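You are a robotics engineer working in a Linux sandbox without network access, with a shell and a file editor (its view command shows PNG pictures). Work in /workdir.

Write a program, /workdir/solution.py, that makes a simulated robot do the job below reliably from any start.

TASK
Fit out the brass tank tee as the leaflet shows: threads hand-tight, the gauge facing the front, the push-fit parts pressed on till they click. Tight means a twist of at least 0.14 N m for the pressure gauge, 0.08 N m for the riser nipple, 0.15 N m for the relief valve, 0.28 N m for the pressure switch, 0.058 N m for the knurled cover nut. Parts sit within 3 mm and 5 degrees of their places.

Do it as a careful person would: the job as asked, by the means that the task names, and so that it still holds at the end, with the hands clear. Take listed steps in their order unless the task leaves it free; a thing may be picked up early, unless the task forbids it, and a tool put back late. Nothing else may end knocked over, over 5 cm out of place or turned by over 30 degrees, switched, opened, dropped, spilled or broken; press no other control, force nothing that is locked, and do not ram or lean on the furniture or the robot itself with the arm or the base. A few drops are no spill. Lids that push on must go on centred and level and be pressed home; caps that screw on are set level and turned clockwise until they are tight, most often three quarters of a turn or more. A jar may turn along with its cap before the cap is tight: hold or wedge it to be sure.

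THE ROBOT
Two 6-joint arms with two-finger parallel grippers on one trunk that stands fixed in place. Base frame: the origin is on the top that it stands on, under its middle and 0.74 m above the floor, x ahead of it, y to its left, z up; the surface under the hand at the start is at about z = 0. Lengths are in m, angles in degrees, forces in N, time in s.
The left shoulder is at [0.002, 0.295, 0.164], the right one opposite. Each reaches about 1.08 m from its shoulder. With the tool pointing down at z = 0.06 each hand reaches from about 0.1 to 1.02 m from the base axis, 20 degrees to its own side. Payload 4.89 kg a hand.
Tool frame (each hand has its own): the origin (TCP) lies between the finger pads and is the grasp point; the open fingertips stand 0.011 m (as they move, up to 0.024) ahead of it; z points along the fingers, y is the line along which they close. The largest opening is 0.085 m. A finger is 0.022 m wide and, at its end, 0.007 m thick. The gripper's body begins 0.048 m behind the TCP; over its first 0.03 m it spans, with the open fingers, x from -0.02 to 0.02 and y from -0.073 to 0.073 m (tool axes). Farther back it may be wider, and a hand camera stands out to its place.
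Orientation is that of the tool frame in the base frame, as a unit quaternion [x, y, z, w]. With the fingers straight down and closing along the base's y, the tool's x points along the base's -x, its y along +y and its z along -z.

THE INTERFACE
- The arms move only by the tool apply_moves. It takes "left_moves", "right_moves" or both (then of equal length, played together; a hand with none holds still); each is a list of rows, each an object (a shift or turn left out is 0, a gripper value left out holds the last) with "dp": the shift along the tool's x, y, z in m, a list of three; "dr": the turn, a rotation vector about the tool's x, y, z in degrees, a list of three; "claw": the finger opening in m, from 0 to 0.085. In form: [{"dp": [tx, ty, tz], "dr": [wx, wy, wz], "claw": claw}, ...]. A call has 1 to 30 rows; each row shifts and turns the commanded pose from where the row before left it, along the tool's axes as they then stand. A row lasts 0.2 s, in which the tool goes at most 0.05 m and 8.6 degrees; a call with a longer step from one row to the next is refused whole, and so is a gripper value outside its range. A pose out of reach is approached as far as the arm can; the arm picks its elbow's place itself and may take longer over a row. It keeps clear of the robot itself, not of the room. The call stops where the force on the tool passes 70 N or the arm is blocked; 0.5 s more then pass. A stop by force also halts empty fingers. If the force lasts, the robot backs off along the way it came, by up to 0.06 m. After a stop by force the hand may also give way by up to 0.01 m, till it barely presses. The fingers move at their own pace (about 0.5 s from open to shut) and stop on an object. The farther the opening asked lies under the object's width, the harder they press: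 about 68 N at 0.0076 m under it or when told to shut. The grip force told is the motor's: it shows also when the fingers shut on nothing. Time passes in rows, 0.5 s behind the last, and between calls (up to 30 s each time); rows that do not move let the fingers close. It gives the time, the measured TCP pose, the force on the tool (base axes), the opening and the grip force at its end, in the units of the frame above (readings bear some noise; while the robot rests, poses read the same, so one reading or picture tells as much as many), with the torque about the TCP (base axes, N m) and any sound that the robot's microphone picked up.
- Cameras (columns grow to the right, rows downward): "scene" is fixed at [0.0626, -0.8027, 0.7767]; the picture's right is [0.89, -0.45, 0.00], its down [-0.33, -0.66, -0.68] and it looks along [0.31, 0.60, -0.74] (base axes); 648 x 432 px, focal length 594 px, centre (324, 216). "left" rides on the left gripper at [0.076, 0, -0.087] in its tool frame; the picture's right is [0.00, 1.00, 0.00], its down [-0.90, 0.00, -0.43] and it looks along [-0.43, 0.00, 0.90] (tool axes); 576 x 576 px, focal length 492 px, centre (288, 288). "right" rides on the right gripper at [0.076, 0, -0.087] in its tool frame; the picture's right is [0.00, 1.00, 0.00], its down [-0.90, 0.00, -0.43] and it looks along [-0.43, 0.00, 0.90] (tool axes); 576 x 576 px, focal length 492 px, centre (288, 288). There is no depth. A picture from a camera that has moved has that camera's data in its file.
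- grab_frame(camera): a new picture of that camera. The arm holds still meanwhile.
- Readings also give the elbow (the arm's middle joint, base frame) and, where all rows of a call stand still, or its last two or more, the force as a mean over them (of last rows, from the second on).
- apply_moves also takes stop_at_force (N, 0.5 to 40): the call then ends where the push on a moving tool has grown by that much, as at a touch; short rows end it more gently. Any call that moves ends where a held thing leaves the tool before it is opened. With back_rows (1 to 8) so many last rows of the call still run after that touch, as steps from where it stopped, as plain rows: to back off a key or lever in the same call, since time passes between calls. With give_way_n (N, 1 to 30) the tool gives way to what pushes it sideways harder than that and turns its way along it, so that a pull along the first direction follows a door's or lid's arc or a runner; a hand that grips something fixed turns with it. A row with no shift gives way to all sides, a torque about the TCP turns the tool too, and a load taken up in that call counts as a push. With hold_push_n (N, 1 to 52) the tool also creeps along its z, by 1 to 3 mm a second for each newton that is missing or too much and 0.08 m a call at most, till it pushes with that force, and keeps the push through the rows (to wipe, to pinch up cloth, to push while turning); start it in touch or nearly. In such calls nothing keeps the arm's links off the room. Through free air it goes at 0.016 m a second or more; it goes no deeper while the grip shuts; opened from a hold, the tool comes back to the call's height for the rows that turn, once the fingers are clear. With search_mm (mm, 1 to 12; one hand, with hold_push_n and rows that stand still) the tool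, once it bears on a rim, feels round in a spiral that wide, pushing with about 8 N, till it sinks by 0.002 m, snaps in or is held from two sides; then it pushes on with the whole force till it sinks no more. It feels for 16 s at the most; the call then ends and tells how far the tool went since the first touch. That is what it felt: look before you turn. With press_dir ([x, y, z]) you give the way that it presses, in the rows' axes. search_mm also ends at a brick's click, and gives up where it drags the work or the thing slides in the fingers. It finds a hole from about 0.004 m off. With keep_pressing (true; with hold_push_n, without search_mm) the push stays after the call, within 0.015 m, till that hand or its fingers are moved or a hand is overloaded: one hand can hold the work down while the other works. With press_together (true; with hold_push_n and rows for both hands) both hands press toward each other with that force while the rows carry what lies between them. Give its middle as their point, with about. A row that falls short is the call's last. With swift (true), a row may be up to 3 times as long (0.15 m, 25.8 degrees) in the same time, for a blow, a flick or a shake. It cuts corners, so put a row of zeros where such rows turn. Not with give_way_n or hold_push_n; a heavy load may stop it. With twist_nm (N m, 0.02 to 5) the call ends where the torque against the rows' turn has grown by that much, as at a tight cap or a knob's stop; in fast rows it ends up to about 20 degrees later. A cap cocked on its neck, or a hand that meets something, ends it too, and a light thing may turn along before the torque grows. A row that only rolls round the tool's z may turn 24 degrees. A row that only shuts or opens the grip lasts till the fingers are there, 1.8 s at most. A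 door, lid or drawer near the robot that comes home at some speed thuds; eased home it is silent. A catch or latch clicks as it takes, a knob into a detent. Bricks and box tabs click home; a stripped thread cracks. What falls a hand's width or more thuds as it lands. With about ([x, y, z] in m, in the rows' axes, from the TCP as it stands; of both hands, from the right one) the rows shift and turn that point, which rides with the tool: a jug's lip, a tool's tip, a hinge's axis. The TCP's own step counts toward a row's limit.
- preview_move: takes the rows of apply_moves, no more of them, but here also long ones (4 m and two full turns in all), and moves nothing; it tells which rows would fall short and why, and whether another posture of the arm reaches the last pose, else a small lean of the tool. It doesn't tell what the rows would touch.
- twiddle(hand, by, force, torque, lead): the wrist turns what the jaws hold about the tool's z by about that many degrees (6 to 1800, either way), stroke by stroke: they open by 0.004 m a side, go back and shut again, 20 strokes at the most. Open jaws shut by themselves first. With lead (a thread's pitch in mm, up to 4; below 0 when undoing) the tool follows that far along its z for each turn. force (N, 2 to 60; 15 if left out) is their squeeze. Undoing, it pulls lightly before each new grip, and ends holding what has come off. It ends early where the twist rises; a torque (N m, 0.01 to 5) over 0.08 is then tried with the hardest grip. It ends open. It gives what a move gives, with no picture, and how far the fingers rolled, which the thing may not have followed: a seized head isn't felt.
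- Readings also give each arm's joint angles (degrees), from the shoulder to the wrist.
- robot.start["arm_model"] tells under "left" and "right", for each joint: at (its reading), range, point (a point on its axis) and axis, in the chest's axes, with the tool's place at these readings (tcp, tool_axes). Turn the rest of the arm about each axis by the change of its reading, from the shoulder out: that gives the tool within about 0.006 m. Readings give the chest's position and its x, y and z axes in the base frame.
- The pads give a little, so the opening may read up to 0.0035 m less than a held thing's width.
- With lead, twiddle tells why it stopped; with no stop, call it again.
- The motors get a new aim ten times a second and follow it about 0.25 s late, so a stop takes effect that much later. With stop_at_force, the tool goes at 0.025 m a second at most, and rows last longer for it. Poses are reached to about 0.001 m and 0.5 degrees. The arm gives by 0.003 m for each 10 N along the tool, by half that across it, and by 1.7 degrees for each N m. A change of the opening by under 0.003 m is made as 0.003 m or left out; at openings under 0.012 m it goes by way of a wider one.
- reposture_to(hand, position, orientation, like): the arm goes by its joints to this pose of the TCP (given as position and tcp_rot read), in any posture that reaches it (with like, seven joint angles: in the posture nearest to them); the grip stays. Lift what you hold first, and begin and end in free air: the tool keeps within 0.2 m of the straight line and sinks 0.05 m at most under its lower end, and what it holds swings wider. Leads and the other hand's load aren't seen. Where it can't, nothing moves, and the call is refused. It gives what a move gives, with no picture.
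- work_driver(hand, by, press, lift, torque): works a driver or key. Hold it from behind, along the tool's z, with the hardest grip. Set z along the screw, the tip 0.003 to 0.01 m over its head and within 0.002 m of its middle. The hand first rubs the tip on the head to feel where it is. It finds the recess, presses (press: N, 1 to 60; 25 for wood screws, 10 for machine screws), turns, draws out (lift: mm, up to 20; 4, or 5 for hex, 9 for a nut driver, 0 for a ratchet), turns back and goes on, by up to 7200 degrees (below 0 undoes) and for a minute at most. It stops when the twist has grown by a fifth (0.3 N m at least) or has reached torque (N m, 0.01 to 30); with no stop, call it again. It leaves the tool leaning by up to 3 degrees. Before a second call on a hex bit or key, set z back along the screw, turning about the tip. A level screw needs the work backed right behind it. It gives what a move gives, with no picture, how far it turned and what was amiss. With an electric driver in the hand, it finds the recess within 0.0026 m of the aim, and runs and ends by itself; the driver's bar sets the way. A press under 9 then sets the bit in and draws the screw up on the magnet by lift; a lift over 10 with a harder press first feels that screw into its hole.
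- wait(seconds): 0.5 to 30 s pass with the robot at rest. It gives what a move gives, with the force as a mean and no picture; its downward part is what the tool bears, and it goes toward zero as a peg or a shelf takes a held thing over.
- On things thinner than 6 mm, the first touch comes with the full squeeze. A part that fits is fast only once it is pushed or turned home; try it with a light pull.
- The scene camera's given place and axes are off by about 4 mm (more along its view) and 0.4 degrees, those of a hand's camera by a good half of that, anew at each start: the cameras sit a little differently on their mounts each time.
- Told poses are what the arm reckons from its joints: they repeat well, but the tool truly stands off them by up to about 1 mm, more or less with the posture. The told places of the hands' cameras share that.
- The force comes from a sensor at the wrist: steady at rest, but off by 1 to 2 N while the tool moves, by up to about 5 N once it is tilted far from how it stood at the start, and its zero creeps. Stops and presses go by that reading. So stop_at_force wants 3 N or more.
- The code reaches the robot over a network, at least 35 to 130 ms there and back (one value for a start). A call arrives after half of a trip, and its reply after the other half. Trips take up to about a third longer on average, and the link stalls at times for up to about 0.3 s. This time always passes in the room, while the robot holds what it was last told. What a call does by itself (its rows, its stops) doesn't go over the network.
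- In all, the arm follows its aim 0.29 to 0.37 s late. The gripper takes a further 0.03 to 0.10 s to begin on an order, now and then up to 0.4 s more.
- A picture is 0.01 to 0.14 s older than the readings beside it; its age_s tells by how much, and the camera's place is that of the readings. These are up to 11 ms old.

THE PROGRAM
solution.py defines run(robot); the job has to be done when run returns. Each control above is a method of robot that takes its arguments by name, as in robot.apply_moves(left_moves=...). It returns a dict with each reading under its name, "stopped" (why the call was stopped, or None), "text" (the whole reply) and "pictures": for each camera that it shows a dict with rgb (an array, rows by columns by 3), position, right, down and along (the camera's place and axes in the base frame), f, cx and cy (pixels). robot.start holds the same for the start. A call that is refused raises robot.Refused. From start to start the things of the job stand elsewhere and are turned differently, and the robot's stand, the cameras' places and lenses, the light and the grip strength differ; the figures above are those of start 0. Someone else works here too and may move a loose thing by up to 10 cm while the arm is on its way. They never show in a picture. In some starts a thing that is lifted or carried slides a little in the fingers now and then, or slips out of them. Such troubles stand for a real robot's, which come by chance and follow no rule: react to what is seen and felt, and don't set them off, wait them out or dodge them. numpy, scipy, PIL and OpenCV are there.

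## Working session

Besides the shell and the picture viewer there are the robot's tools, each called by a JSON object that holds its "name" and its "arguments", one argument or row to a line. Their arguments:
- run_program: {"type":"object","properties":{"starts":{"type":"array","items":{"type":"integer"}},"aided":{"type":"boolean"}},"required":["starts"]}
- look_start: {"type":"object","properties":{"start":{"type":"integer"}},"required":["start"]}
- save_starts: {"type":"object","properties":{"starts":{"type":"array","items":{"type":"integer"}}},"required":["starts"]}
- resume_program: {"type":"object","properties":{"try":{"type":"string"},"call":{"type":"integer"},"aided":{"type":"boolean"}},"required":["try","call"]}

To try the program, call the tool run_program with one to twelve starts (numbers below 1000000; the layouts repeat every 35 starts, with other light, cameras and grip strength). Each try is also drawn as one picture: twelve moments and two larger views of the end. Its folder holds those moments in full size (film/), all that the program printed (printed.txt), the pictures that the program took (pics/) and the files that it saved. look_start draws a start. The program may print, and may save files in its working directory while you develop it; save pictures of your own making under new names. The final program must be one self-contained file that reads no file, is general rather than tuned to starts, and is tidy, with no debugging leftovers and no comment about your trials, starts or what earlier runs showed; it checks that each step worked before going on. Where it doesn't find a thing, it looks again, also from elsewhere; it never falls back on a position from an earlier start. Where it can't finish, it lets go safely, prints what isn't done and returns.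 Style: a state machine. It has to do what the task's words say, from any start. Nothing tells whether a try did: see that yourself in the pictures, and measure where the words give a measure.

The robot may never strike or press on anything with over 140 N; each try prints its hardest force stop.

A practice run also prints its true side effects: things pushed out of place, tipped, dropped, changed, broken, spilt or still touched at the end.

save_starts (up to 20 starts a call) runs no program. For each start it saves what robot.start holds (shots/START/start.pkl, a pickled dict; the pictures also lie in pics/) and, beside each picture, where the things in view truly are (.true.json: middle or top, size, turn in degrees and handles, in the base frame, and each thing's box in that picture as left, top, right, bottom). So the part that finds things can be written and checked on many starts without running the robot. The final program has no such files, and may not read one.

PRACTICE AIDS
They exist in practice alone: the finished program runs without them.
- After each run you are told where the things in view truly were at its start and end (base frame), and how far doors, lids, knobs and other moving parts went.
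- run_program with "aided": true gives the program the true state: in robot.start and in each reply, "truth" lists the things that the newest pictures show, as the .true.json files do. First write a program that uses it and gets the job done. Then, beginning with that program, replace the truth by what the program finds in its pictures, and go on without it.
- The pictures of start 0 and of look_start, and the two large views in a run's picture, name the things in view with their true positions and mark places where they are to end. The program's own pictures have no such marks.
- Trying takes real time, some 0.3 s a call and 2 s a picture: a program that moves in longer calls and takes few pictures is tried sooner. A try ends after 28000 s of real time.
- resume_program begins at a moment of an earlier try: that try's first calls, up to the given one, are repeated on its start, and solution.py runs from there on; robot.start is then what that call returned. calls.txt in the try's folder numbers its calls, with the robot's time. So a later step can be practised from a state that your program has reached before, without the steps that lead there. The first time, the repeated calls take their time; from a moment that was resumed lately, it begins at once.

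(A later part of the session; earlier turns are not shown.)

```bash
cd /workdir; sed -n 1145,1562p solution.py
```

```text
ROOMY, SNUG = 0.018, 0.008  # how much wider than a part the fingers open, as a rule and in a tight spot
LAST_BIT = shift(z=0.003)  # a part that is set down may settle by this much, where the fingertips meet the bench first


@dataclass
class Plan:
    """Which hand takes a part how, and where to: its seat if final, else a free spot. Width 0 is a shove."""
    hand: Hand
    grip: np.ndarray
    width: float
    goal: np.ndarray
    final: bool
    opening: float = 0.0  # of the fingers on their way to it


def grasp(height, yaw, lean=0.0, back=0.0):
    """A tool pose in a part's frame: aimed at its axis at a height, leaning about the closing line."""
    return shift(z=height) @ turn(Z, yaw) @ turn(Y, lean) @ DOWN @ shift(z=-back)


def opened(width, margin=ROOMY):
    return width and min(0.085, width + margin)


def enfolds(shape, handle, grip):
    """Whether the open fingers pass round a part, and meet it nowhere but at the handle as they shut."""
    apart = np.array([abs(solid.pose[2, 3] - handle.height) > np.abs(solid.pose[2, :3]) @ solid.half > 0.0005
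                      for solid in shape.solids])
    stages = (grip, gripper_balls(opened(handle.width))), (shift(z=-0.004) @ grip, gripper_balls(handle.width + 0.004))
    wide, shut = (shape.distances(apply(tool, balls[:, :3])) - balls[:, 3] for tool, balls in stages)
    knuckles = shape.distances(apply(shift(z=-0.002) @ grip, knuckle_line(handle.width))).min()
    return wide.min() > 0.001 and (bool(handle.corner) or (shut[apart] > 0).all()) and knuckles > 0.006


def clear_approach(hand, pose, width, thing, margin=ROOMY):
    """Whether the open hand can come along its fingers to pose, shut to a width there and leave upward."""
    runs = np.linspace(0, APPROACH, 6)
    joints = hand.arm.solve([*(pose @ shift(z=-run) for run in runs), *(shift(z=run) @ pose for run in runs[1:])])
    if np.isnan(joints).any() or np.ptp(joints, axis=0).max() > 60:
        return False
    stages = (joints[::5], opened(width, margin)), (joints[0], width), (joints, opened(width, margin))
    return (all(hand.room(rows, CLOSE_GAP, opening, None, [thing], alone=True).min() >= 0 for rows, opening in stages)
            and hand.can_pan(joints[0]))


def way_in(hand, grip, width, thing):
    """The opening with which a hand gets round a part as it stands; 0 if it does not."""
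    return next((opened(width, margin) for margin in (ROOMY, SNUG)
                 if clear_approach(hand, thing.pose @ grip, width, thing, margin)), 0)


def strain(hand, poses):
    """How awkward poses are for an arm: folded, stretched, leaning, rolled far, or close to the other's column."""
    joints = hand.arm.solve(poses).T
    wrists = poses[:, :2, 3] - 0.2 * poses[:, :2, 2]
    crowding = np.maximum(0, 0.4 - np.linalg.norm(wrists - hand.other.arm.foot[:2], axis=1))
    return ((joints[2] - 105) / 35) ** 2 + (joints[5] / 140) ** 4 + (joints[4] / 40) ** 2 + 20 * crowding


def fitting_plans(cell, step, seat):
    """Grips from above that serve both to pick the upright part and to fit it, best first."""
    thing, handle, found = cell.things[step.part], step.handles[0], []
    for lean in range(-30, 31, 10) if thing.pose[2, 2] > 0.97 else ():
        yaws = np.array(step.jaws or np.arange(0, 360, 15) - heading(thing.pose))
        back = step.hold - handle.height + 0.008 * abs(np.sin(np.radians(lean)))
        grips = np.array([grasp(handle.height, yaw, lean, back) for yaw in yaws])
        for hand in cell.hands if lean == 0 or enfolds(thing.shape, handle, grips[0]) else ():
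            joints = hand.arm.solve(shift(z=0.012) @ thing.pose @ grips)
            spare = hand.room(joints, 0, opened(step.width, SNUG), None, [thing], alone=True)
            for spin in range(0, 360, step.repeat or 45):
                goal = seat @ turn(Z, spin)
                costs = strain(hand, thing.pose @ grips) + 2 * strain(hand, goal @ grips)
                costs += abs(lean) / 3 - 200 * np.minimum(spare, 0.017)
                costs += 5 * (step.joint == 'thread') * (hand.arm.solve(goal @ grips)[:, 5] > 140)
                costs += 4 * thing.shape.sided * (np.abs(wrap(yaws)) > 80)  # its side is then hidden from the camera
                found += [(costs[k], Plan(hand, grips[k], step.width, goal, True), yaws[k])
                          for k in np.flatnonzero((spare > 0) & (costs < 99))]
    for _, plan, yaw in sorted(found, key=lambda option: option[0]):
        over, plan.opening = shift(z=0.012) @ plan.goal, way_in(plan.hand, plan.grip, step.width, thing)
        if plan.opening and all(clear_approach(plan.hand, over @ grip, step.width, thing)
                                for grip in (plan.grip, grasp(step.hold, yaw))):
            yield plan


def free_spots(cell, thing):
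    """Bare places on the bench that an arm reaches with ease, first those that are roomy, near and inland."""
    grid = np.array(list(product(np.arange(-0.2, 0.31, 0.05), np.arange(-0.55, 0.56, 0.05), [0.0])))
    spots = apply(cell.things['tee'].pose, grid)
    space = cell.obstacles(thing).distances(spots + 0.03 * Z)[1:].min(0)
    radius = np.min([np.linalg.norm(spots - hand.arm.foot * [1, 1, 0], axis=1) for hand in cell.hands], axis=0)
    inland = np.abs(grid[:, None, :2] - BENCH).min((1, 2))
    worth = np.minimum(space, 0.14) + 0.3 * np.minimum(inland, 0.27)
    worth -= 0.1 * np.linalg.norm(spots - thing.pose[:3, 3], axis=1)
    worth -= 0.1 * sum(np.linalg.norm(spots - spot, axis=1) < 0.12 for spot in cell.bad_spots)
    return [spots[k] for k in np.argsort(-worth) if space[k] > 0.085 and 0.3 < radius[k] < 0.6]


def resting_place(cell, hand, width):
    """Where a hand can put its load down again: where it was taken from or, if that has failed, on a free spot."""
    thing = hand.load
    if all(np.linalg.norm(spot - thing.pose[:3, 3]) > 0.001 for spot in cell.bad_spots):
        return thing.pose
    rest = thing.shape.resting(thing.pose[2, :3])
    places = (shift(*spot) @ turn(Z, spin) @ rest for spot in free_spots(cell, thing) for spin in range(0, 360, 30))
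    return next((place for place in places
                 if clear_approach(hand, LAST_BIT @ place @ inverse(thing.hold), width, thing)), thing.pose)


def bench_grips(shape, step, rest, next_rest):
    """Grips that point down and clear both the bench and the part in two of its rests: (grip, width), best first."""
    up, found = np.array([rest[2], (LAST_BIT @ next_rest)[2]]), []
    x, y, z, _ = up[int(abs(up[0, 2]) > 0.9)]
    level = np.degrees(np.arctan2(y, x)) + np.array([0, 180]) if abs(z) < 0.9 else range(0, 360, 20)
    asides = (0, -0.006, 0.006) if shape.size < 0.06 else (0,)  # a small part can be taken with the edge of the pads
    for rank, handle in enumerate(step.handles):
        balls = np.r_[gripper_balls(opened(handle.width)), gripper_balls(handle.width)]
        yaws = level if handle.jaws in ((), DODECAGON) else handle.jaws
        for yaw, lean, aside in product(yaws, range(-180, 180, 10), asides):
            slopes = up[:, :3] @ handle.grip(yaw, lean)[:3, 1:3]
            if slopes[:, 1].max() > -0.4 or np.abs(slopes[:, 0]).max() > 0.6:
                continue
            for back in np.arange(0.002, 0.027, 0.001):
                grip = handle.grip(yaw, lean, back, aside)
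                over_bench = apply(grip, balls[:, :3]) @ up[:, :3].T + up[:, 3] - balls[:, 3:]
                if over_bench.min() > CLOSE_GAP + 0.0003 and enfolds(shape, handle, grip):
                    cost = np.arccos(-slopes[:, 1].clip(-1)) ** 2 @ [2, 1] + 0.3 * rank + 20 * back + 200 * abs(aside)
                    found.append((cost, grip, handle.width))
                    break
    return [option[1:] for option in sorted(found, key=lambda option: option[0])]


def moving_plans(cell, step):
    """Grips that bring a part to a free spot: upright if that can be, else on the way to upright, else as it lies."""
    thing, spots = cell.things[step.part], free_spots(cell, cell.things[step.part])[:30]
    upright, *others = sorted(thing.shape.rests, key=lambda rest: -rest[2, 2])
    direct = bench_grips(thing.shape, step, thing.pose, upright)
    halfway = [rest for rest in others if not direct and bench_grips(thing.shape, step, rest, upright)]
    for rest in [upright, *halfway, shift(*-thing.pose[:2, 3]) @ thing.pose]:
        centred = shift(*-apply(rest, thing.shape.middle)[:2]) @ rest
        places = [shift(*spot) @ turn(Z, spin) @ centred for spot in spots for spin in range(0, 360, 30)]
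        places = np.reshape(places, (-1, 4, 4))
        # A part that is left lying has to be within reach of the grip that stands it up.
        sequels = [] if rest is upright else [grip for grip, _ in bench_grips(thing.shape, step, rest, upright)[:2]]
        grips = bench_grips(thing.shape, step, thing.pose, rest)
        picks = [(rank / 8 + strain(hand, np.array([thing.pose @ grip]))[0], hand, grip, width)
                 for rank, (grip, width) in enumerate(grips) for hand in cell.hands]
        for _, hand, grip, width in sorted((pick for pick in picks if pick[0] < 99), key=lambda pick: pick[0]):
            opening = way_in(hand, grip, width, thing)
            if not opening:
                continue
            costs = strain(hand, places @ grip) + np.arange(len(places)) / 120 + cell.dice.random(len(places))
            costs += 3 * np.linalg.norm((places - thing.pose)[:, :3, 3], axis=1)
            for place in places[np.argsort(costs)[:min(60, np.isfinite(costs).sum())]]:
                onward = (clear_approach(either, place @ sequel, width, thing)
                          for either, sequel in product(cell.hands, sequels))
                if clear_approach(hand, LAST_BIT @ place @ grip, width, thing) and (not sequels or any(onward)):
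                    yield Plan(hand, grip, width, place, False, opening)
                    break


def shove_starts(cell, skin, way):
    """A random choice of poses from which the shut fingers can push a part one way, and their costs."""
    middle, (bottom, top) = skin.mean(0) * [1, 1, 0], np.percentile(skin[:, 2], (0, 100))
    across = np.cross(Z, way) * np.ptp(skin @ np.cross(Z, way))
    swept = np.concatenate([gripper_balls(0) - [0, 0, back, 0] for back in (0, 0.02, 0.04)])
    starts, costs = [], []
    for yaw, lean, cant, up, aside in cell.dice.uniform((0, -45, -25, 0.2, -0.35), (360, 45, 25, 0.65, 0.35), (240, 5)):
        tool = grasp(bottom + up * (top - bottom), yaw, lean) @ turn(X, cant) @ shift(z=-fingertip(0))
        centres = apply(tool, swept[:, :3])
        ahead = (centres @ way + swept[:, 3])[centres[:, 2] - swept[:, 3] < top + 0.003].max()
        if ahead < 0.02:
            behind = ((middle - skin) @ way).max() + ahead + 0.003
            starts.append(shift(*middle + aside * across - behind * way) @ tool)
            costs.append(200 * ahead + 20 * abs(aside) + 4 * up - 5 * tool[2, 2] ** 2)
    return np.reshape(starts, (-1, 4, 4)), np.array(costs)


def shoving_plans(cell, step):
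    """Strokes that slide a part out of a tight spot, to where it has more room and is easier to reach."""
    thing, found = cell.things[step.part], []
    others, skin, grips = cell.obstacles(thing), thing.skin, bench_grips(thing.shape, step, thing.pose, thing.pose)
    for way in RING[::2] * [1, 1, 0]:
        strokes = []
        for length in (0.05, 0.1, 0.15):
            space = [others.distances(skin + 0.002 * Z + share * way)[1:].min() for share in np.linspace(0, length, 10)]
            stroke, end = shift(*length * way), skin.mean(0) * [1, 1, 0] + length * way
            if min(space) >= min(space[0] - 0.001, 0.005) and on_bench(cell, end[None] + 0.05 * way)[0]:
                unease = np.nanmin([30, *(strain(hand, shift(*end)[None] @ grasp(0.04, 0))[0] for hand in cell.hands)])
                unease += 8 * (not any(clear_approach(hand, stroke @ thing.pose @ grip, width, thing, SNUG)
                                       for hand, (grip, width) in product(cell.hands, grips[::len(grips) // 7 + 1])))
                unease += 4 * sum(np.linalg.norm((end - spot)[:2]) < 0.04 for spot in cell.bad_spots)
                strokes.append((2 * unease + 20 * length - 200 * min(space[-1], 0.05), stroke))
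        if strokes:
            starts, costs = shove_starts(cell, skin, way)
            for hand in cell.hands:
                clear = np.flatnonzero(hand.room(hand.arm.solve(starts), CLOSE_GAP, 0, None, [thing], alone=True) >= 0)
                totals = costs + strain(hand, starts)
                found += [(totals[k] + cost, hand, starts[k], stroke) for k in clear for cost, stroke in strokes]
    for _, hand, start, stroke in sorted(found, key=itemgetter(0)):
        if all(clear_approach(hand, pose, 0, thing) for pose in (start, *between(start, stroke @ start, 0.025, 1))):
            yield Plan(hand, inverse(thing.pose) @ start, 0, stroke @ thing.pose, False)


# ---------------------------------------------------------------- finding

ANY_WAY, FACING = range(0, 360, 20), range(-30, 31, 10)


def look(cell, points, distance, others, hands=None, yaws=range(0, 360, 30), avoid=()):
    """A picture from a place that shows as many of the points as can be, and not from the places in avoid."""
    target, options = points.mean(0), []
    scales = (1.0, 1.35) if distance < 0.4 else (1.0, 0.8)
    for hand in hands or cell.hands:
        stances = [*product(yaws, (10, -10, -25, 28), scales)]
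        stances += product(yaws, (-70, -50, 28), (1.1, 1.9) if distance < 0.25 else ())
        turns = [turn(Z, yaw) @ DOWN @ turn(Y, tilt) @ CAMERA_MOUNT for yaw, tilt, _ in stances]
        poses = [shift(*target - camera[:3, 3]) @ camera @ shift(z=-distance * scale) @ inverse(CAMERA_MOUNT)
                 for camera, (_, _, scale) in zip(turns, stances)]
        joints = hand.arm.solve(np.array(poses))
        for index in np.flatnonzero(hand.room(joints, TRAVEL_GAP, alone=True) >= 0):
            view, (_, tilt, scale) = View(hand, joints[index]), stances[index]
            shown = view.shows(points, others, 0.002).mean()
            effort = np.abs(joints[index] - hand.joints) @ [1, 0.5, 0.5, 0.3, 0.3, 0.2]
            effort += 300 * np.linalg.norm(target - hand.arm.foot)
            stale = sum(np.linalg.norm(view.eye - eye) < 0.5 * distance for eye in avoid)
            if shown > 0:
                worth = shown - effort / 1500 - abs(tilt) / 300 - 0.4 * abs(scale - 1) - 0.4 * stale
                options.append((worth, view, joints[index]))
    options.sort(key=lambda option: -option[0])
    for _, view, joints in islice((option for option in options if option[1].hand.can_pan(option[2])), 8):
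        with suppress(Setback):
            view.hand.travel(view.told @ inverse(CAMERA_MOUNT), sight=np.linspace(view.eye, target, 12))
            return Picture(view.hand)
    return None


def on_bench(cell, points):
    tee = cell.things['tee'].pose
    flat = points[:, :2] if tee is None else apply(inverse(tee), points)[:, :2]
    low, high = ((0.0, -0.7), (0.75, 0.7)) if tee is None else BENCH
    return ((flat > low) & (flat < high)).all(1)


def sweep(cell, near, distance, album):
    """The album's pictures, then new ones till all the bench that can be seen has been, outward from near."""
    unseen = np.array(list(product(np.arange(-0.1, 0.71, 0.03), np.arange(-0.9, 0.9, 0.03), [0.012])))
    unseen = unseen[on_bench(cell, unseen) & (cell.scenery().distances(unseen)[1:].min(0) > 0.008)]
    for index in range(len(album) + 30):
        if index >= len(album):
            if not len(unseen):
                return
            apart = np.linalg.norm(unseen[:, None] - unseen, axis=2)
            worth = np.exp(-(apart / (0.4 * distance)) ** 2).sum(1) ** 0.5
            worth /= 0.3 + np.linalg.norm(unseen - near, axis=1)
            apart = apart[worth.argmax()]
            picture = look(cell, unseen[apart < 0.45 * distance], distance, cell.scenery())
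            unseen = unseen[apart > (0.04 if picture else 0.1)]
            if picture is None:
                continue
            album.append(picture)
        picture = album[min(index, len(album) - 1)]
        yield picture
        near_enough = np.linalg.norm(unseen - picture.eye, axis=1) < 1.35 * distance
        unseen = unseen[~(near_enough & picture.shows(unseen, cell.scenery(), 0.012))]


def around(shape, pose):
    return [shift(*step) @ pose for step in NEIGHBOURS[::3] * min(shape.size / 25, 0.015)]


def locate(cell, thing, rests, yaws=ANY_WAY, shape=None, album=None, distances=(0.52, 0.33), likely=()):
    """Find a thing, and return whether it was found.

    Likely places and pictures of the bench give hints, and close looks at each hint decide:
    one look as a rule, and looks from three sides at a part that has fallen.
    """
    shape, others, refuted = shape or thing.shape, cell.scenery(thing), []
    near = thing.fell if thing.fell is not None else thing.pose[:3, 3] if thing.pose is not None else 0.35 * X
    sides, likely = 1 if thing.fell is None else 3, [pose for pose in (*likely, thing.pose) if pose is not None]
    for hand in cell.hands:
        if hand.opening < 0.08 and hand.room(hand.joints, CLOSE_GAP, 0.085)[0] > 0:
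            hand.grip(0.085)

    def seen(picture, *hints):
        rough = guesses(shape, rests, yaws, picture, others, lambda points: on_bench(cell, points))
        return sightings(shape, [*hints, *rough], picture, others)

    def hints():
        yield from ((SURE, pose) for pose in likely)
        for distance, pictures in zip(distances, ([] if album is None else album, [])):
            for picture in sweep(cell, near, distance, pictures):
                yield from seen(picture)

    for likeness, pose in hints():
        centre, pictures, pool = apply(pose, shape.middle), [], []
        if likeness < HINT or sum(np.linalg.norm(centre - spot) < 0.015 for spot in refuted) >= 1 + (likeness > SURE):
            continue
        if len(refuted) >= 20:
            break
        refuted.append(centre)
        for _ in range(sides + 2):
            points = apply(pose, shape.skin(shape.size / 7)[0])
            close = look(cell, points[points[:, 2] > 0.004], np.clip(1.15 * shape.size, 0.22, 0.6), others,
                         avoid=[picture.eye for picture in pictures])
            if close is None and likeness > SURE and thing.pose is None:
                thing.pose = pose
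                raise Setback(f'the {thing.name} cannot be seen from close by')
            found = seen(close, *likely, *around(shape, pose)) if close else []
            leeway = max(0.015, shape.size / 4 * (sides > 1))
            here = [sighting for sighting in found if np.linalg.norm(apply(sighting[1] - pose, shape.middle)) < leeway]
            if sides > 1 and here and close.support(shape, here[0][1], others) > CLEAR:
                found = here
            elif not found or found[0][0] < HINT:
                break
            elif not here or here[0] is not found[0]:
                likeness, pose = found[0]
                pictures, pool = [], []
                continue
            pictures.append(close)
            pool += [pose for _, pose in found[:5]]
            likeness, pose = (agreed(shape, pool, pictures[-sides:], others) or found if sides > 1 else found)[0]
            if likeness > (SURE if sides == 1 else AGREED) and len(pictures) >= sides:
                thing.pose, thing.sure, thing.seen = pose, True, close
                return True
    return False


def calibrate(hand):
    """Learn how a hand's camera sits from pictures of the tee taken all round it. Returns the tee's pose."""
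    cell, tee = hand.cell, hand.cell.things['tee']
    others, pictures = cell.scenery(tee), []
    points = apply(tee.pose @ shift(y=-0.04 * hand.arm.side, z=0.078), 0.02 * RING[::8] * [1, 4, 0])
    for yaw, distance in zip((0, 90, 180, 270), (0.21, 0.34, 0.21, 0.24)):
        pictures.append(look(cell, points, distance, others, [hand], (yaw, yaw - 20, yaw + 20)))
    pictures, fits = [picture for picture in pictures if picture], [(SURE, None, np.eye(4))]
    offsets = [np.zeros(3), *(size * way for size in (0.004, 0.002, 0.007) for way in NEIGHBOURS[3::3])]
    for offset in offsets if len(pictures) >= 3 else ():
        hand.mount, pose = np.eye(4), shift(*offset) @ tee.pose
        for slack in (0.006, 0.002):
            pose = fit(tee.shape, pose, pictures, others, UPRIGHT, slack, calibrate=True)
        supports = [picture.support(tee.shape, pose, others) for picture in pictures]
        fits.append((np.mean(supports), pose, hand.mount))
        if min(supports) > 0.6:
            break
    _, pose, hand.mount = max(fits, key=itemgetter(0))
    if pose is None:
        raise Setback(f'the {hand.name} camera could not be checked on the tee')
    return pose


def survey(cell, album):
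    """Find the tee, the leaflet and the racks, calibrate the cameras, and then place the racks' parts exactly."""
    things, level = cell.things, [np.eye(4)]
    loaded = {}
    for name, (colour, slots) in RACKS.items():
        parts = [solid for part, slot in slots.items() for solid in SHAPES[part].placed(slot)]
        loaded[name] = Shape(SHAPES[name].solids + parts, colour)

    def stock(name):
        for part, slot in RACKS[name][1].items():
            things[part].pose, things[part].sure = things[name].pose @ slot, True

    for name in ('tee', 'leaflet', *RACKS):
        if not things[name].sure and not locate(cell, things[name], level, FACING, loaded.get(name), album):
            raise Setback(f'the {name} was not found')
        if name in RACKS:
            stock(name)
    poses = [calibrate(hand) for hand in cell.hands]
    things['tee'].pose = poses[0] @ nudge(deviation(*poses) / 2)
    for name, (_, slots) in RACKS.items():
        rack, others = things[name], cell.scenery(things[name], *map(things.get, slots))
        fits = [fit(loaded[name], shift(*step) @ rack.pose, [rack.seen], others, UPRIGHT, 0.004)
                for step in 0.005 * NEIGHBOURS[::3]]
        rack.pose = fits[np.argmax([rack.seen.support(loaded[name], pose, others) for pose in fits])]
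        stock(name)


def usual_rests(cell, thing):
    """How a part may be found: standing, or lying if it is apt to; once it has fallen, any way up on any flat top."""
    if thing.fell is None:
        return thing.shape.rests[:6 if thing.shape.sided else 1]
    tops = {round(solid.pose[2, 3] + solid.half[2], 4) for solid in cell.scenery(thing).solids[len(ROOM):]
            if solid.sharp and solid.half[:2].min() > 0.025 and solid.pose[2, 2] > 0.99}
    return [shift(z=top) @ rest for top in {0, *tops} for rest in thing.shape.rests]


def propped_rests(cell, thing):
    """How a fallen part may be found where it leans on something."""
    return [thing.shape.resting(up) for up in unit(NEIGHBOURS[1:] + cell.dice.normal(0, 0.1, (26, 3)))]


def track(cell, thing, hand):
    """Check in a new picture that a thing is still where it was, and better its pose. Returns the picture."""
    picture, others, shape = Picture(hand), cell.scenery(thing), thing.shape
    spread = UPRIGHT if abs(thing.pose[2, 2]) > 0.99 else TIPPED
    pose = refit(shape, thing.pose, picture, others, spread, 0.006)
    if picture.likeness(shape, pose, others) < SURE:
        fits = [fit(shape, start, [picture], others, spread, 0.002) for start in around(shape, thing.pose)]
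        pose = max(pose, *fits, key=lambda fitted: picture.likeness(shape, fitted, others)
                   + 0.5 * picture.support(shape, fitted, others)
                   - 15 * np.linalg.norm(apply(fitted - thing.pose, shape.middle)))
    if not picture.confirms(shape, pose, others):
        thing.sure = False
        raise Setback(f'the {thing.name} is no longer where it was')
    thing.pose = fit_label(shape, pose, picture, others) if shape.labelled and pose[2, 2] > 0.99 else pose
    return picture


# ---------------------------------------------------------------- the job

PATIENCE = 24      # fresh starts with one part after which the job is given up
HOVER = 0.07       # height over its goal to which a part is brought
ASKEW = 3          # so far from its heading, a part is worth putting right
MOST_ASKEW = 4     # and so far it may stand at the most
ROLL_END = 166     # the wrist turns this far either way
PRESS_OPENING = {'valve': 0.019, 'pipe': 0.011, 'cap': 0.0}
```

```bash
cd /workdir; sed -n 1,30p solution.py; sed -n 1563,2002p solution.py
```

```text
"""Fit out the brass tank tee as its leaflet shows.

The hand cameras find things by fitting models of the kit to colours and edges. The arms move on ways that are
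checked against what has been found. Job, at the end of the file, is the state machine: it finds, picks, carries,
fits and checks one part after the other, and recovers from whatever goes wrong on the way.
"""
from collections import Counter
from contextlib import suppress
from dataclasses import dataclass
from functools import cache, cached_property, lru_cache
from itertools import chain, islice, product
from operator import itemgetter

import cv2
import numpy as np
from scipy.spatial import ConvexHull, KDTree
from scipy.spatial.transform import Rotation


# ---------------------------------------------------------------- poses and solids

X, Y, Z = np.eye(3)
DOWN = np.diag([-1.0, 1.0, -1.0, 1.0])
CUBE = np.array(list(product((-1, 1), repeat=3)))
NEIGHBOURS = np.array(list(product((0, -1, 1), repeat=3)))
BEARINGS = np.array([(np.sqrt(1 - z * z) * np.cos(2.4 * k), np.sqrt(1 - z * z) * np.sin(2.4 * k), z)
                     for k, z in enumerate(np.linspace(-1, 1, 200))])
RING = np.array([(np.cos(a), np.sin(a), end) for a in np.radians(range(0, 360, 15)) for end in (-1, 1)])


class Job:
    """The state machine. Each state returns the next; a Setback in any of them leads to recover.

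    look_around, then for each part: find > choose_grip > pick > carry > ... > release > check > go_on, where ... is
        start_thread > tighten    for a threaded part (unscrew, if it comes tight facing the wrong way),
        slide_on > press          for a push-fit part, and slide_on alone for the cover.
    A part that cannot be fitted from where it stands or lies goes by set_down or shove, and back to find.
    """

    def __init__(self, robot):
        self.cell, self.steps, self.tries = Cell(robot), list(STEPS), Counter()
        self.album = [Picture(hand, robot.start['pictures'][hand.name]) for hand in self.cell.hands]
        self.plan, self.surveyed, self.fitted = None, False, []
        self.tried = []    # hands and tool poses with which the part has been tried
        self.unloaded = 0  # the torque reading with open fingers

    @property
    def step(self):
        return self.steps[0]

    @property
    def thing(self):
        return self.cell.things[self.step.part]

    @property
    def seat(self):
        return self.cell.things[self.step.base].pose @ shift(*self.step.seat)

    @property
    def hand(self):
        return self.plan.hand

    @property
    def held(self):
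        return self.hand.measured @ self.thing.hold

    @property
    def height(self):
        return self.held[2, 3] - self.plan.goal[2, 3]

    @property
    def lag(self):
        """The clockwise turn, from -15 degrees on, that brings the held part round to its heading."""
        return (heading(self.held) - heading(self.plan.goal) + 15) % (self.step.repeat or 360) - 15

    @property
    def give(self):
        """The sideways shift that eases the force on the hand."""
        return 0.00008 * np.clip(self.hand.reading('ft_force')[:2], -10, 10)

    @property
    def askew(self):
        """By how many degrees the part stands turned from its heading."""
        return self.step.repeat and abs(wrap(heading(self.thing.pose) - heading(self.seat), self.step.repeat))

    def run(self):
        state = self.look_around
        while state != self.finish:
            try:
                state = state()
            except (Setback, ValueError) as setback:  # the latter from a fit or a plan that has degenerated
                print(f'{self.step.title}: {setback}')
                self.tries[self.step.part] += 1
                state = self.recover if self.tries[self.step.part] < PATIENCE + 6 else self.finish
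        self.finish()

    # ------------------------------------------------------------ states

    def look_around(self):
        """Bring the arms out of the way, and learn where everything stands."""
        for hand in self.cell.hands:
            hand.grip(0.085)
            hand.unfold()
            hand.park()
        survey(self.cell, self.album)
        self.surveyed = True
        for thing in sorted(self.cell.things.values(), key=lambda thing: -thing.shape.size):
            if thing.pose is None:
                with suppress(Setback):
                    locate(self.cell, thing, usual_rests(self.cell, thing), album=self.album, distances=[0.52])
        return self.find

    def find(self):
        """Make sure of where the next part is. After a jolt, first queue the fitted parts for inspection."""
        self.plan, thing = None, self.thing
        if self.tries[self.step.part] >= PATIENCE:
            return self.finish
        if self.step in self.fitted:
            return self.inspect
        fell_on = thing.fell is not None and np.linalg.norm(thing.fell[:2] - self.seat[:2, 3]) < 0.03
        likely = [shift(z=0.004) @ self.seat @ turn(Z, yaw) for yaw in range(0, self.step.repeat or 1, 20) if fell_on]
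        searches = (locate(self.cell, thing, rests(self.cell, thing), likely=likely)
                    for rests in ([usual_rests] if thing.fell is None else [usual_rests, propped_rests]))
        if not thing.sure and not any(searches):
            self.tries[self.step.part] += 5
            thing.fell = self.cell.things['tee'].pose[:3, 3] + self.cell.dice.normal(size=3) * [0.1, 0.3, 0]
            raise Setback('it was not found')
        leaflet = self.cell.things['leaflet']
        if thing.fell is not None and leaflet.shape.distances(apply(inverse(leaflet.pose), thing.skin)).min() < 0.03:
            locate(self.cell, leaflet, leaflet.shape.rests[:1], FACING, distances=())  # the part may have knocked it
        if not self.cell.jolted:
            return self.choose_grip
        covered = {step.base for step in self.fitted}
        self.steps[:0] = [step for step in self.fitted if step.repeat and step.part not in covered]
        self.cell.jolted = False
        return self.find

    def inspect(self):
        """See whether a fitted part has been knocked round; if so, take hold of it again."""
        self.see_heading(self.front_view())
        if self.askew > ASKEW:
            self.plan = next(fitting_plans(self.cell, self.step, self.seat), None)
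            if self.plan and self.tries[self.step.part] < 3:
                return self.pick
        if self.askew > MOST_ASKEW:
            print(f'{self.step.title}: it has been knocked round, and is left so')
            self.fitted.remove(self.step)
        return self.go_on

    def choose_grip(self):
        """Take the part to fit it, or else to move it to a free spot. Shove it if no grip serves or three failed."""
        cell, step, skin = self.cell, self.step, self.thing.skin
        grips, shoves = chain(fitting_plans(cell, step, self.seat), moving_plans(cell, step)), shoving_plans(cell, step)
        failures = sum(np.linalg.norm(skin - pose[:3, 3], axis=1).min() < 0.03 for _, pose in self.tried)
        for plan in chain(shoves, grips) if failures % 4 == 3 else chain(grips, shoves):
            errors = [deviation(pose, self.thing.pose @ plan.grip) for hand, pose in self.tried if hand is plan.hand]
            if all(np.linalg.norm(error[:3]) > 0.013 or np.linalg.norm(error[3:]) > 25 for error in errors):
                self.plan = plan
                return self.pick if plan.width else self.shove
        self.thing.sure, self.tried = False, []
        raise Setback('no grip reaches it')

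    def pick(self):
        """Come up to the part, see that it is still there, take it and lift it."""
        hand, thing, plan = self.hand, self.thing, self.plan
        planned = thing.pose @ plan.grip
        self.tried.append((hand, planned))
        hand.grip(plan.opening)
        hand.travel(planned @ shift(z=-APPROACH), [planned])
        for _ in range(2):
            track(self.cell, thing, hand)
            error = deviation(planned, thing.pose @ plan.grip)
            if np.linalg.norm(error[:3]) > 0.006 or np.linalg.norm(error[3:]) > 10:
                raise Setback('it has moved')
            stopped = hand.line(thing.pose @ plan.grip, 0.005, stop_at_force=8)
            short = deviation(hand.pose, thing.pose @ plan.grip)[:3]
            if stopped and np.linalg.norm(short) > 0.007:
                thing.sure = False
                self.cell.jolted |= self.cell.over_tee(hand.pose[:3, 3])
                raise Setback('the fingers did not get round it')
            if stopped:
                break
        self.take(shift(z=short[2]) @ inverse(plan.grip), plan.width)
        if self.lift(12):
            return self.carry
        if not plan.final or np.linalg.norm(thing.pose[:3, 3] - plan.goal[:3, 3]) > 0.01:
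            raise Setback('it is stuck')
        return self.tighten if self.step.joint == 'thread' else self.swivel

    def shove(self):
        """Slide the part out of a tight spot with the shut fingers."""
        hand, thing = self.hand, self.thing
        start, end = thing.pose @ self.plan.grip, self.plan.goal @ self.plan.grip
        self.tried.append((hand, start))
        hand.park()
        hand.grip(0)
        hand.travel(start @ shift(z=-APPROACH), [start, end])
        self.cell.bad_spots.append(thing.skin.mean(0))
        thing.sure = False
        stopped = hand.line(start, 0.005, stop_at_force=6)
        if not stopped:
            stopped = hand.line(end, 0.005, stop_at_force=8)
            stroke = (hand.pose - start)[:3, 3] * [1, 1, 0]
            thing.pose = shift(*stroke) @ thing.pose
            thing.fell = thing.pose[:3, 3]
            hand.line(shift(*-0.3 * min(np.linalg.norm(stroke), 0.03) * unit(stroke)) @ hand.pose, 0.005)
        self.cell.jolted |= bool(stopped) and self.cell.over_tee(hand.pose[:3, 3])
        hand.withdraw()
        hand.grip(0.085)
        if stopped:
            raise Setback('the fingers met something')
        self.tries[self.step.part] += 1
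        return self.find

    def carry(self):
        """Bring the part over its goal, and see how it sits in the fingers."""
        hand, thing, shape = self.hand, self.thing, self.thing.shape
        tool = self.plan.goal @ inverse(thing.hold)
        working = [shift(z=up) @ tool @ turn(Z, roll) for up, roll in product((0, HOVER), range(0, 360, 45))]
        hand.travel(shift(z=HOVER) @ tool, working)
        picture, others = Picture(hand), self.cell.scenery()
        pose = fit_in_hand(shape, thing.hold, picture, others)
        if self.plan.final and self.step.jaws == DODECAGON:  # it can roll from flat to flat
            pose = fit_heading(shape, pose, picture, others, ROLLED, 30)
        if self.plan.final and not picture.confirms(shape, pose, others):
            raise Setback('it does not sit right in the fingers')
        thing.hold = inverse(hand.measured) @ pose
        hand.line(shift(z=0.05) @ self.plan.goal @ inverse(thing.hold), 0.01)
        if not self.plan.final:
            return self.set_down
        return self.start_thread if self.step.joint == 'thread' else self.slide_on

    def set_down(self):
        """Stand or lay the part on its free spot, to take it anew from there."""
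        self.lower()
        if self.height > 0.006:
            self.push(5, True)
        if np.linalg.norm((self.plan.goal - self.thing.pose)[:3]) > 0.001 and self.tries[self.step.part]:
            self.cell.bad_spots.append(self.thing.skin.mean(0))
        self.let_go(self.plan.goal)
        self.hand.withdraw()
        track(self.cell, self.thing, self.hand)
        self.tries[self.step.part] += 1
        return self.find

    def slide_on(self):
        """Lower the part over what takes it, and feel round for the way on if it bears on the rim."""
        self.hand.clicked = False
        self.lower()
        if self.height > (0.012 if self.step.joint == 'push' else 0.003):
            self.push(15 if self.step.joint == 'push' else 8, True)
        if self.height > 0.012:
            raise self.refusal('it does not go on')
        if self.step.repeat and abs(self.lag) > 1:
            self.turn_part(self.lag, 1.5, 0.4)
        return self.press if self.step.joint == 'push' else self.release

    def start_thread(self):
        """Press the part into its thread, give it a first twist and try it with a pull; search if it comes free."""
        hand, step = self.hand, self.step
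        entry = shift(z=0.028) @ self.plan.goal @ inverse(self.thing.hold)
        for search in (False, True):
            hand.line(entry, 0.015)
            self.push(8, search)
            if self.height < 0.02 and not self.turn_part(14, 2, 0.3) and not self.lift(18, 0.005):
                self.thing.hold = inverse(hand.pose) @ shift(z=step.turns * step.pitch - self.height) @ self.held
                self.thing.pose = self.held
                return self.tighten
        raise self.refusal('its thread did not catch')

    def tighten(self):
        """Turn stroke by stroke, slowly wherever the thread may end; after a stop, creep on till the twist stays up."""
        hand, step, foot, creeping = self.hand, self.step, self.held[:2, 3], 0
        if step not in self.fitted:
            self.regrip(foot, 1)
        for _ in range(120):
            if hand.joints[5] > ROLL_END - 4:
                self.regrip(foot, 1)
            if creeping:
                self.turn_part(3 if step.part == 'nut' else 0.6, 3, 1.0)
                creeping -= 1
            else:
                lag = self.lag + (step.repeat or 360) * (self.lag < -10)
                degrees, stride = (360, 5) if step.part == 'nut' else (lag + 13, 1.2) if lag < 27 else (lag - 22, 8)
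                creeping = 20 * bool(self.turn_part(min(ROLL_END - hand.joints[5], degrees), stride, 0.7 * step.twist))
                foot = foot + self.give
            if hand.reading('moment')[2] - self.unloaded > step.twist * (1.5 if step.repeat and self.lag > 1 else 1):
                wrong_way = step.repeat and abs(self.lag) > ASKEW and step not in self.fitted
                return self.unscrew if wrong_way else self.release
        raise Setback('it did not come tight')

    def unscrew(self):
        """Take out a part that has come tight facing the wrong way, so that it can be started anew."""
        foot = self.held[:2, 3]
        for _ in range(2 * self.step.turns + 3):
            self.regrip(foot, -1)
            self.turn_part(-ROLL_END - self.hand.joints[5], 3, 2 * self.step.twist)
            foot = foot + self.give
            if self.lift(12):
                self.tries[self.step.part] += 1
                return self.carry if self.tries[self.step.part] < PATIENCE else self.recover
        raise Setback('it does not come out again')

    def press(self):
        """Let go and push on the part's top with the fingertips till it clicks."""
        hand, goal, opening = self.hand, self.plan.goal, PRESS_OPENING[self.step.part]
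        top = self.thing.shape.corners[:, 2].max()
        tool = shift(*self.held[:2, 3], goal[2, 3]) @ grasp(top + fingertip(opening), heading(hand.pose))
        self.let_go(goal)
        hand.line(shift(z=0.014) @ tool)
        hand.grip(opening)
        hand.line(shift(z=-0.006) @ tool, 0.002, stop_at_force=4)
        for force in (25, 38, 50, 52):
            if not hand.clicked:
                hand.follow([hand.pose] * 8, hold_push_n=force)
        hand.line(shift(z=0.02) @ tool)
        if not hand.clicked:
            raise self.refusal('it did not click')
        return self.release

    def swivel(self):
        """Bring a part that is on round to its heading; if it won't turn, pull it off to put it on anew."""
        stuck = self.askew and self.turn_part(wrap(self.lag), 1.5, 0.6)
        if stuck and self.askew > ASKEW and self.step not in self.fitted and self.lift(40):
            return self.carry
        return self.release

    def release(self):
        """Open the fingers and rise clear of the part."""
        self.let_go(self.plan.goal)
        self.hand.line(shift(z=0.075) @ self.hand.pose, 0.02)
        return self.check

    def check(self):
        """See that the part sits in its place and faces the right way."""
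        thing, foot, others = self.thing, self.plan.goal[:3, 3], self.cell.scenery(self.thing)
        picture = track(self.cell, thing, self.hand)
        seated = fit(thing.shape, self.plan.goal, [picture], others, SEATED, 0.003)
        if picture.support(thing.shape, seated, others) > 0.88 * picture.support(thing.shape, thing.pose, others):
            thing.pose = seated
        if self.step.repeat:
            self.see_heading(self.step.part == 'valve' and self.front_view() or picture)
        if np.linalg.norm(thing.pose[:3, 3] - foot) > 0.004:
            raise Setback('it does not sit in its place')
        thing.pose = shift(*foot) @ turn(Z, heading(thing.pose))
        if self.askew > MOST_ASKEW and self.tries[self.step.part] < PATIENCE / 2:
            raise Setback('it faces the wrong way')
        self.fitted += [self.step] * (self.step not in self.fitted)
        return self.go_on

    def go_on(self):
        """Turn to the next part."""
        self.tries[self.steps.pop(0).part], self.tried = 0, []
        return self.find if self.steps else self.finish

    def recover(self):
        """Leave a held part where it is fast; else, by turns, try again with it or take it back. Then draw away."""
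        tries = self.tries[self.step.part]
        if self.plan and self.hand.load:
            self.cell.bad_spots.append(self.plan.goal[:3, 3])
            if self.hand.pose[2, 3] < self.plan.goal[2, 3] + self.step.hold + 0.06 and not self.lift(20):
                self.let_go(self.held)
            else:
                if tries % 2 == 0 or tries >= PATIENCE or self.held[2, 2] < -0.9:
                    self.plan.goal, self.plan.final = resting_place(self.cell, self.hand, self.plan.width), False
                return self.carry
        if self.plan:
            self.hand.grip(max(self.plan.opening, self.hand.opening + 0.012 * (self.hand.reading('grasp_force') > 5)))
            places = self.thing.pose, self.plan.goal
            if min(np.linalg.norm((self.hand.pose - place)[:3, 3]) for place in places) < 0.15:
                self.hand.withdraw()
        if self.surveyed:
            return self.find
        return self.look_around if tries < 3 else self.finish

    def finish(self):
        """Set down whatever is still held, park the arms and say what is not done."""
        for hand in self.cell.hands:
            with suppress(Setback):
                if hand.load:
                    hand.line(shift(z=-hand.pose[2, 3]) @ hand.pose, 0.005, stop_at_force=4)
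                    self.let_go(self.held)
                    hand.withdraw()
                hand.park()
        missing = [step.title for step in STEPS if step not in self.fitted]
        print('Not done: ' + ', '.join(missing) if missing else 'All parts are fitted.')

    # ------------------------------------------------------------ what the states do with the hand

    def refusal(self, why):
        """The setback for a part that won't go on. A fallen one whose ends look alike is taken to be upside down."""
        thing = self.thing
        if thing.fell is not None and thing.shape.plain:
            over = shift(z=thing.shape.corners[:, 2].max()) @ turn(X, 180)
            thing.pose, thing.hold = thing.pose @ over, None if thing.hold is None else thing.hold @ over
        return Setback(why)

    def front_view(self):
        """A picture of the part from the robot's side of the tee."""
        return look(self.cell, self.thing.skin, 0.22, self.cell.scenery(self.thing), yaws=range(-60, 61, 30))

    def see_heading(self, picture):
        """Learn from a picture which way the seated part faces."""
        thing, others = self.thing, self.cell.scenery(self.thing)
        if picture and thing.shape.labelled:
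            centred = fit(thing.shape, thing.pose, [picture], others, SEATED, 0.003)
            thing.pose = fit_label(thing.shape, centred, picture, others)
        elif picture:
            thing.pose = fit_heading(thing.shape, thing.pose, picture, others, SEATED, self.step.repeat // 2)

    def take(self, hold, width):
        """Shut the fingers, and check by their opening that they have the part."""
        self.unloaded = self.hand.reading('moment')[2]
        self.hand.grip(0)
        if abs(self.hand.opening - width) > 0.004:
            self.thing.sure = False
            raise Setback('the fingers did not get it')
        self.thing.hold, self.hand.load = hold, self.thing

    def let_go(self, pose):
        """Open the fingers, leaving the part at a pose."""
        self.thing.pose, self.thing.hold, self.hand.load = pose, None, None
        self.hand.grip(opened(self.plan.width))

    def lift(self, force, further=0.06):
        """Raise the held part, gently at first. Returns False if it holds fast against that force."""
        if self.hand.line(shift(z=0.009 + 0.0006 * force) @ self.hand.pose, 0.002, stop_at_force=force):
            return False
        self.hand.line(shift(z=further) @ self.hand.pose, 0.02)
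        return True

    def lower(self):
        """Feel the held part down onto its goal."""
        tool = self.plan.goal @ inverse(self.thing.hold)
        stopped = self.hand.line(shift(z=-0.012) @ tool, 0.0025, stop_at_force=4) or 'it met nothing'
        if 'force' not in stopped:
            raise Setback(f'it did not come down on its place: {stopped}')

    def push(self, force, search):
        """Press the held part straight down, with or without feeling round for the way in."""
        rows, options = (3, {'search_mm': 4}) if search else (16, {})
        down = -self.hand.pose[2, :3]
        self.hand.follow([self.hand.pose] * rows, hold_push_n=force, press_dir=down.tolist(), **options)

    def turn_part(self, degrees, stride, twist):
        """Turn the held part clockwise along its thread till the torque grows by twist. Returns why it stopped."""
        axis, tool = self.hand.pose @ self.thing.hold, inverse(self.thing.hold)
        angles = np.linspace(0, degrees, int(np.ceil(abs(degrees) / stride)) + 1)[1:]
        poses = [axis @ shift(z=-self.step.pitch * angle / 360) @ turn(Z, -angle) @ tool for angle in angles]
        return self.hand.follow(poses, twist_nm=max(twist, 0.1))

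    def regrip(self, foot, sense):
        """Open, roll the wrist back against the sense of turning to where the part can be held, and shut again."""
        hand, step = self.hand, self.step
        rise = np.clip((hand.pose @ self.thing.hold - self.plan.goal)[2, 3], 0, step.turns * step.pitch)
        part = shift(*foot, self.plan.goal[2, 3] + rise) @ turn(Z, heading(self.held))
        yaw = min(step.jaws or range(0, 360, 2), key=lambda yaw: abs(wrap(heading(part) + yaw - heading(hand.pose))))
        back = sense * hand.joints[5] + ROLL_END
        back = sense * (back - back % (360 // len(step.jaws) if step.jaws else 1))
        lift = 0.032 * (step.part == 'switch')
        self.thing.pose, self.thing.hold, hand.load = part, None, None
        hand.grip(0.07 if step.jaws == FLATS else step.width + 0.014)
        hand.line(shift(z=lift) @ part @ grasp(step.hold, yaw))
        hand.follow([hand.pose @ turn(Z, -angle) for angle in np.linspace(0, back, int(abs(back) / 20) + 2)[1:]])
        hand.line(part @ grasp(step.hold, yaw + back))
        self.take(inverse(grasp(step.hold, yaw + back)), step.width)


def run(robot):
    Job(robot).run()
```

```bash
cd /workdir; awk '$2>720 && $2<1010' runs/056_start3021/calls.txt | awk '{printf "%s:%s:%s  ", $1,$2,substr($4,1,5)} END{print ""}'; ls runs/056_start3021/pics | grep png | tr '\n' ' '; cat mk.sh; ls dev dev/src* | head -80
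```

```text
316:721.8:apply  317:725.7:apply  318:732.0:apply  319:733.1:apply  320:734.5:apply  321:735.6:apply  322:736.9:apply  323:739.8:apply  324:741.1:apply  325:743.0:apply  326:746.9:apply  327:753.3:apply  328:754.2:apply  329:755.5:apply  330:756.6:apply  331:757.9:apply  332:760.8:apply  333:762.1:apply  334:763.9:apply  335:767.8:apply  336:775.3:apply  337:776.2:apply  338:777.1:apply  339:778.0:apply  340:779.1:apply  341:780.9:apply  342:781.0:grab_  343:785.9:apply  344:790.2:apply  345:790.4:grab_  346:794.8:apply  347:794.9:grab_  348:796.1:apply  349:797.8:apply  350:800.4:apply  351:801.9:apply  352:805.4:apply  353:807.1:apply  354:812.0:apply  355:814.4:apply  356:815.7:apply  357:815.8:grab_  358:818.1:apply  359:823.3:apply  360:824.4:apply  361:826.1:apply  362:826.2:grab_  363:829.6:apply  364:836.6:apply  365:841.1:apply  366:847.8:apply  367:850.7:apply  368:852.2:apply  369:852.3:grab_  370:856.8:apply  371:857.0:grab_  372:858.1:apply  373:859.4:apply  374:861.9:apply  375:862.9:apply  376:863.9:apply  377:867.1:apply  378:868.0:apply  379:869.1:apply  380:872.3:apply  381:873.2:apply  382:874.5:apply  383:877.6:apply  384:878.6:apply  385:879.8:apply  386:883.0:apply  387:883.9:apply  388:885.0:apply  389:888.2:apply  390:889.1:apply  391:890.2:apply  392:893.4:apply  393:894.3:apply  394:896.5:apply  395:899.6:apply  396:900.5:apply  397:902.2:apply  398:905.4:apply  399:906.3:apply  400:907.7:apply  401:910.8:apply  402:911.7:apply  403:912.9:apply  404:916.1:apply  405:917.0:apply  406:919.4:apply  407:922.6:apply  408:923.5:apply  409:926.4:apply  410:929.5:apply  411:930.5:apply  412:931.8:apply  413:935.0:apply  414:935.9:apply  415:937.0:apply  416:940.1:apply  417:941.1:apply  418:943.0:apply  419:946.2:apply  420:947.1:apply  421:950.4:apply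  422:956.1:apply  423:957.6:apply  424:957.7:grab_  425:959.5:apply  426:964.6:apply  427:965.8:apply  428:969.9:apply  429:970.0:grab_  430:971.4:apply  431:975.4:apply  432:975.5:grab_  433:979.8:apply  434:979.9:grab_  435:981.1:apply  436:982.2:apply  437:984.7:apply  438:986.3:apply  439:990.5:apply  440:990.6:grab_  441:992.4:apply  442:993.7:apply  443:997.6:apply  444:999.8:apply  445:1001.7:apply  446:1002.8:apply  447:1003.9:apply  448:1006.6:apply  449:1007.7:apply  450:1008.8:apply  
000_left.png 000_right.png 000_scene.png 007_left.png 010_right.png 013_right.png 015_right.png 018_right.png 022_left.png 024_right.png 027_right.png 031_left.png 034_right.png 036_right.png 040_right.png 043_left.png 047_right.png 049_left.png 053_right.png 056_left.png 058_left.png 062_left.png 064_left.png 068_right.png 071_right.png 073_right.png 077_right.png 080_right.png 083_left.png 086_left.png 090_right.png 094_left.png 096_left.png 103_left.png 165_left.png 168_left.png 171_left.png 179_left.png 236_left.png 239_left.png 241_left.png 249_left.png 309_left.png 312_right.png 314_right.png 322_right.png 389_right.png 392_right.png 394_right.png 404_right.png 410_right.png 417_left.png 419_left.png 475_left.png 480_left.png 483_left.png 485_left.png 491_left.png 558_left.png 561_left.png 564_left.png 572_left.png 577_left.png 583_left.png 585_left.png 591_left.png 604_left.png 606_left.png 611_right.png 613_right.png 619_right.png 633_right.png 637_left.png 639_left.png 647_left.png 658_left.png #!/bin/bash
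cd /workdir; cat src/[a-h]_*.py "$@" > solution.py; python3 -m py_compile solution.py
dev:
aid.py
armchk.py
b1.py
b2.py
ba.py
cal0.pkl
capture.py
carries.pkl
carries0.res
carries1.res
circ.py
col.py
det.py
dims.py
drop.py
e1.py
e2.py
e3.py
e4.py
e5.py
e6.py
e7.py
e8.py
ed.py
ends.py
ev.py
exp1.py
exp_catch.py
exp_fold.py
exp_post.py
f1.py
f2.py
f3.py
f4.py
fake.py
fuzz.py
g1.py
ids.py
inhand.py
lib0.py
loc.py
loc2.py
m1.py
m2.py
m3.py
m4.py
m5.py
m6.py
meas.py
mem.py
mix.py
mont.py
near.py
o1.txt
o2.txt
o3.py
o4.py
off.py
off2.py
opt.py
opt2.py
ov.py
p48.py
p50.py
p51.py
p52.py
p53.py
p54.py
p55.py
p56.py
p57.py
p58.py
plotlay.py
probe.py
ps.sh
psim.py
q1.py
q2.py
q3.py
```

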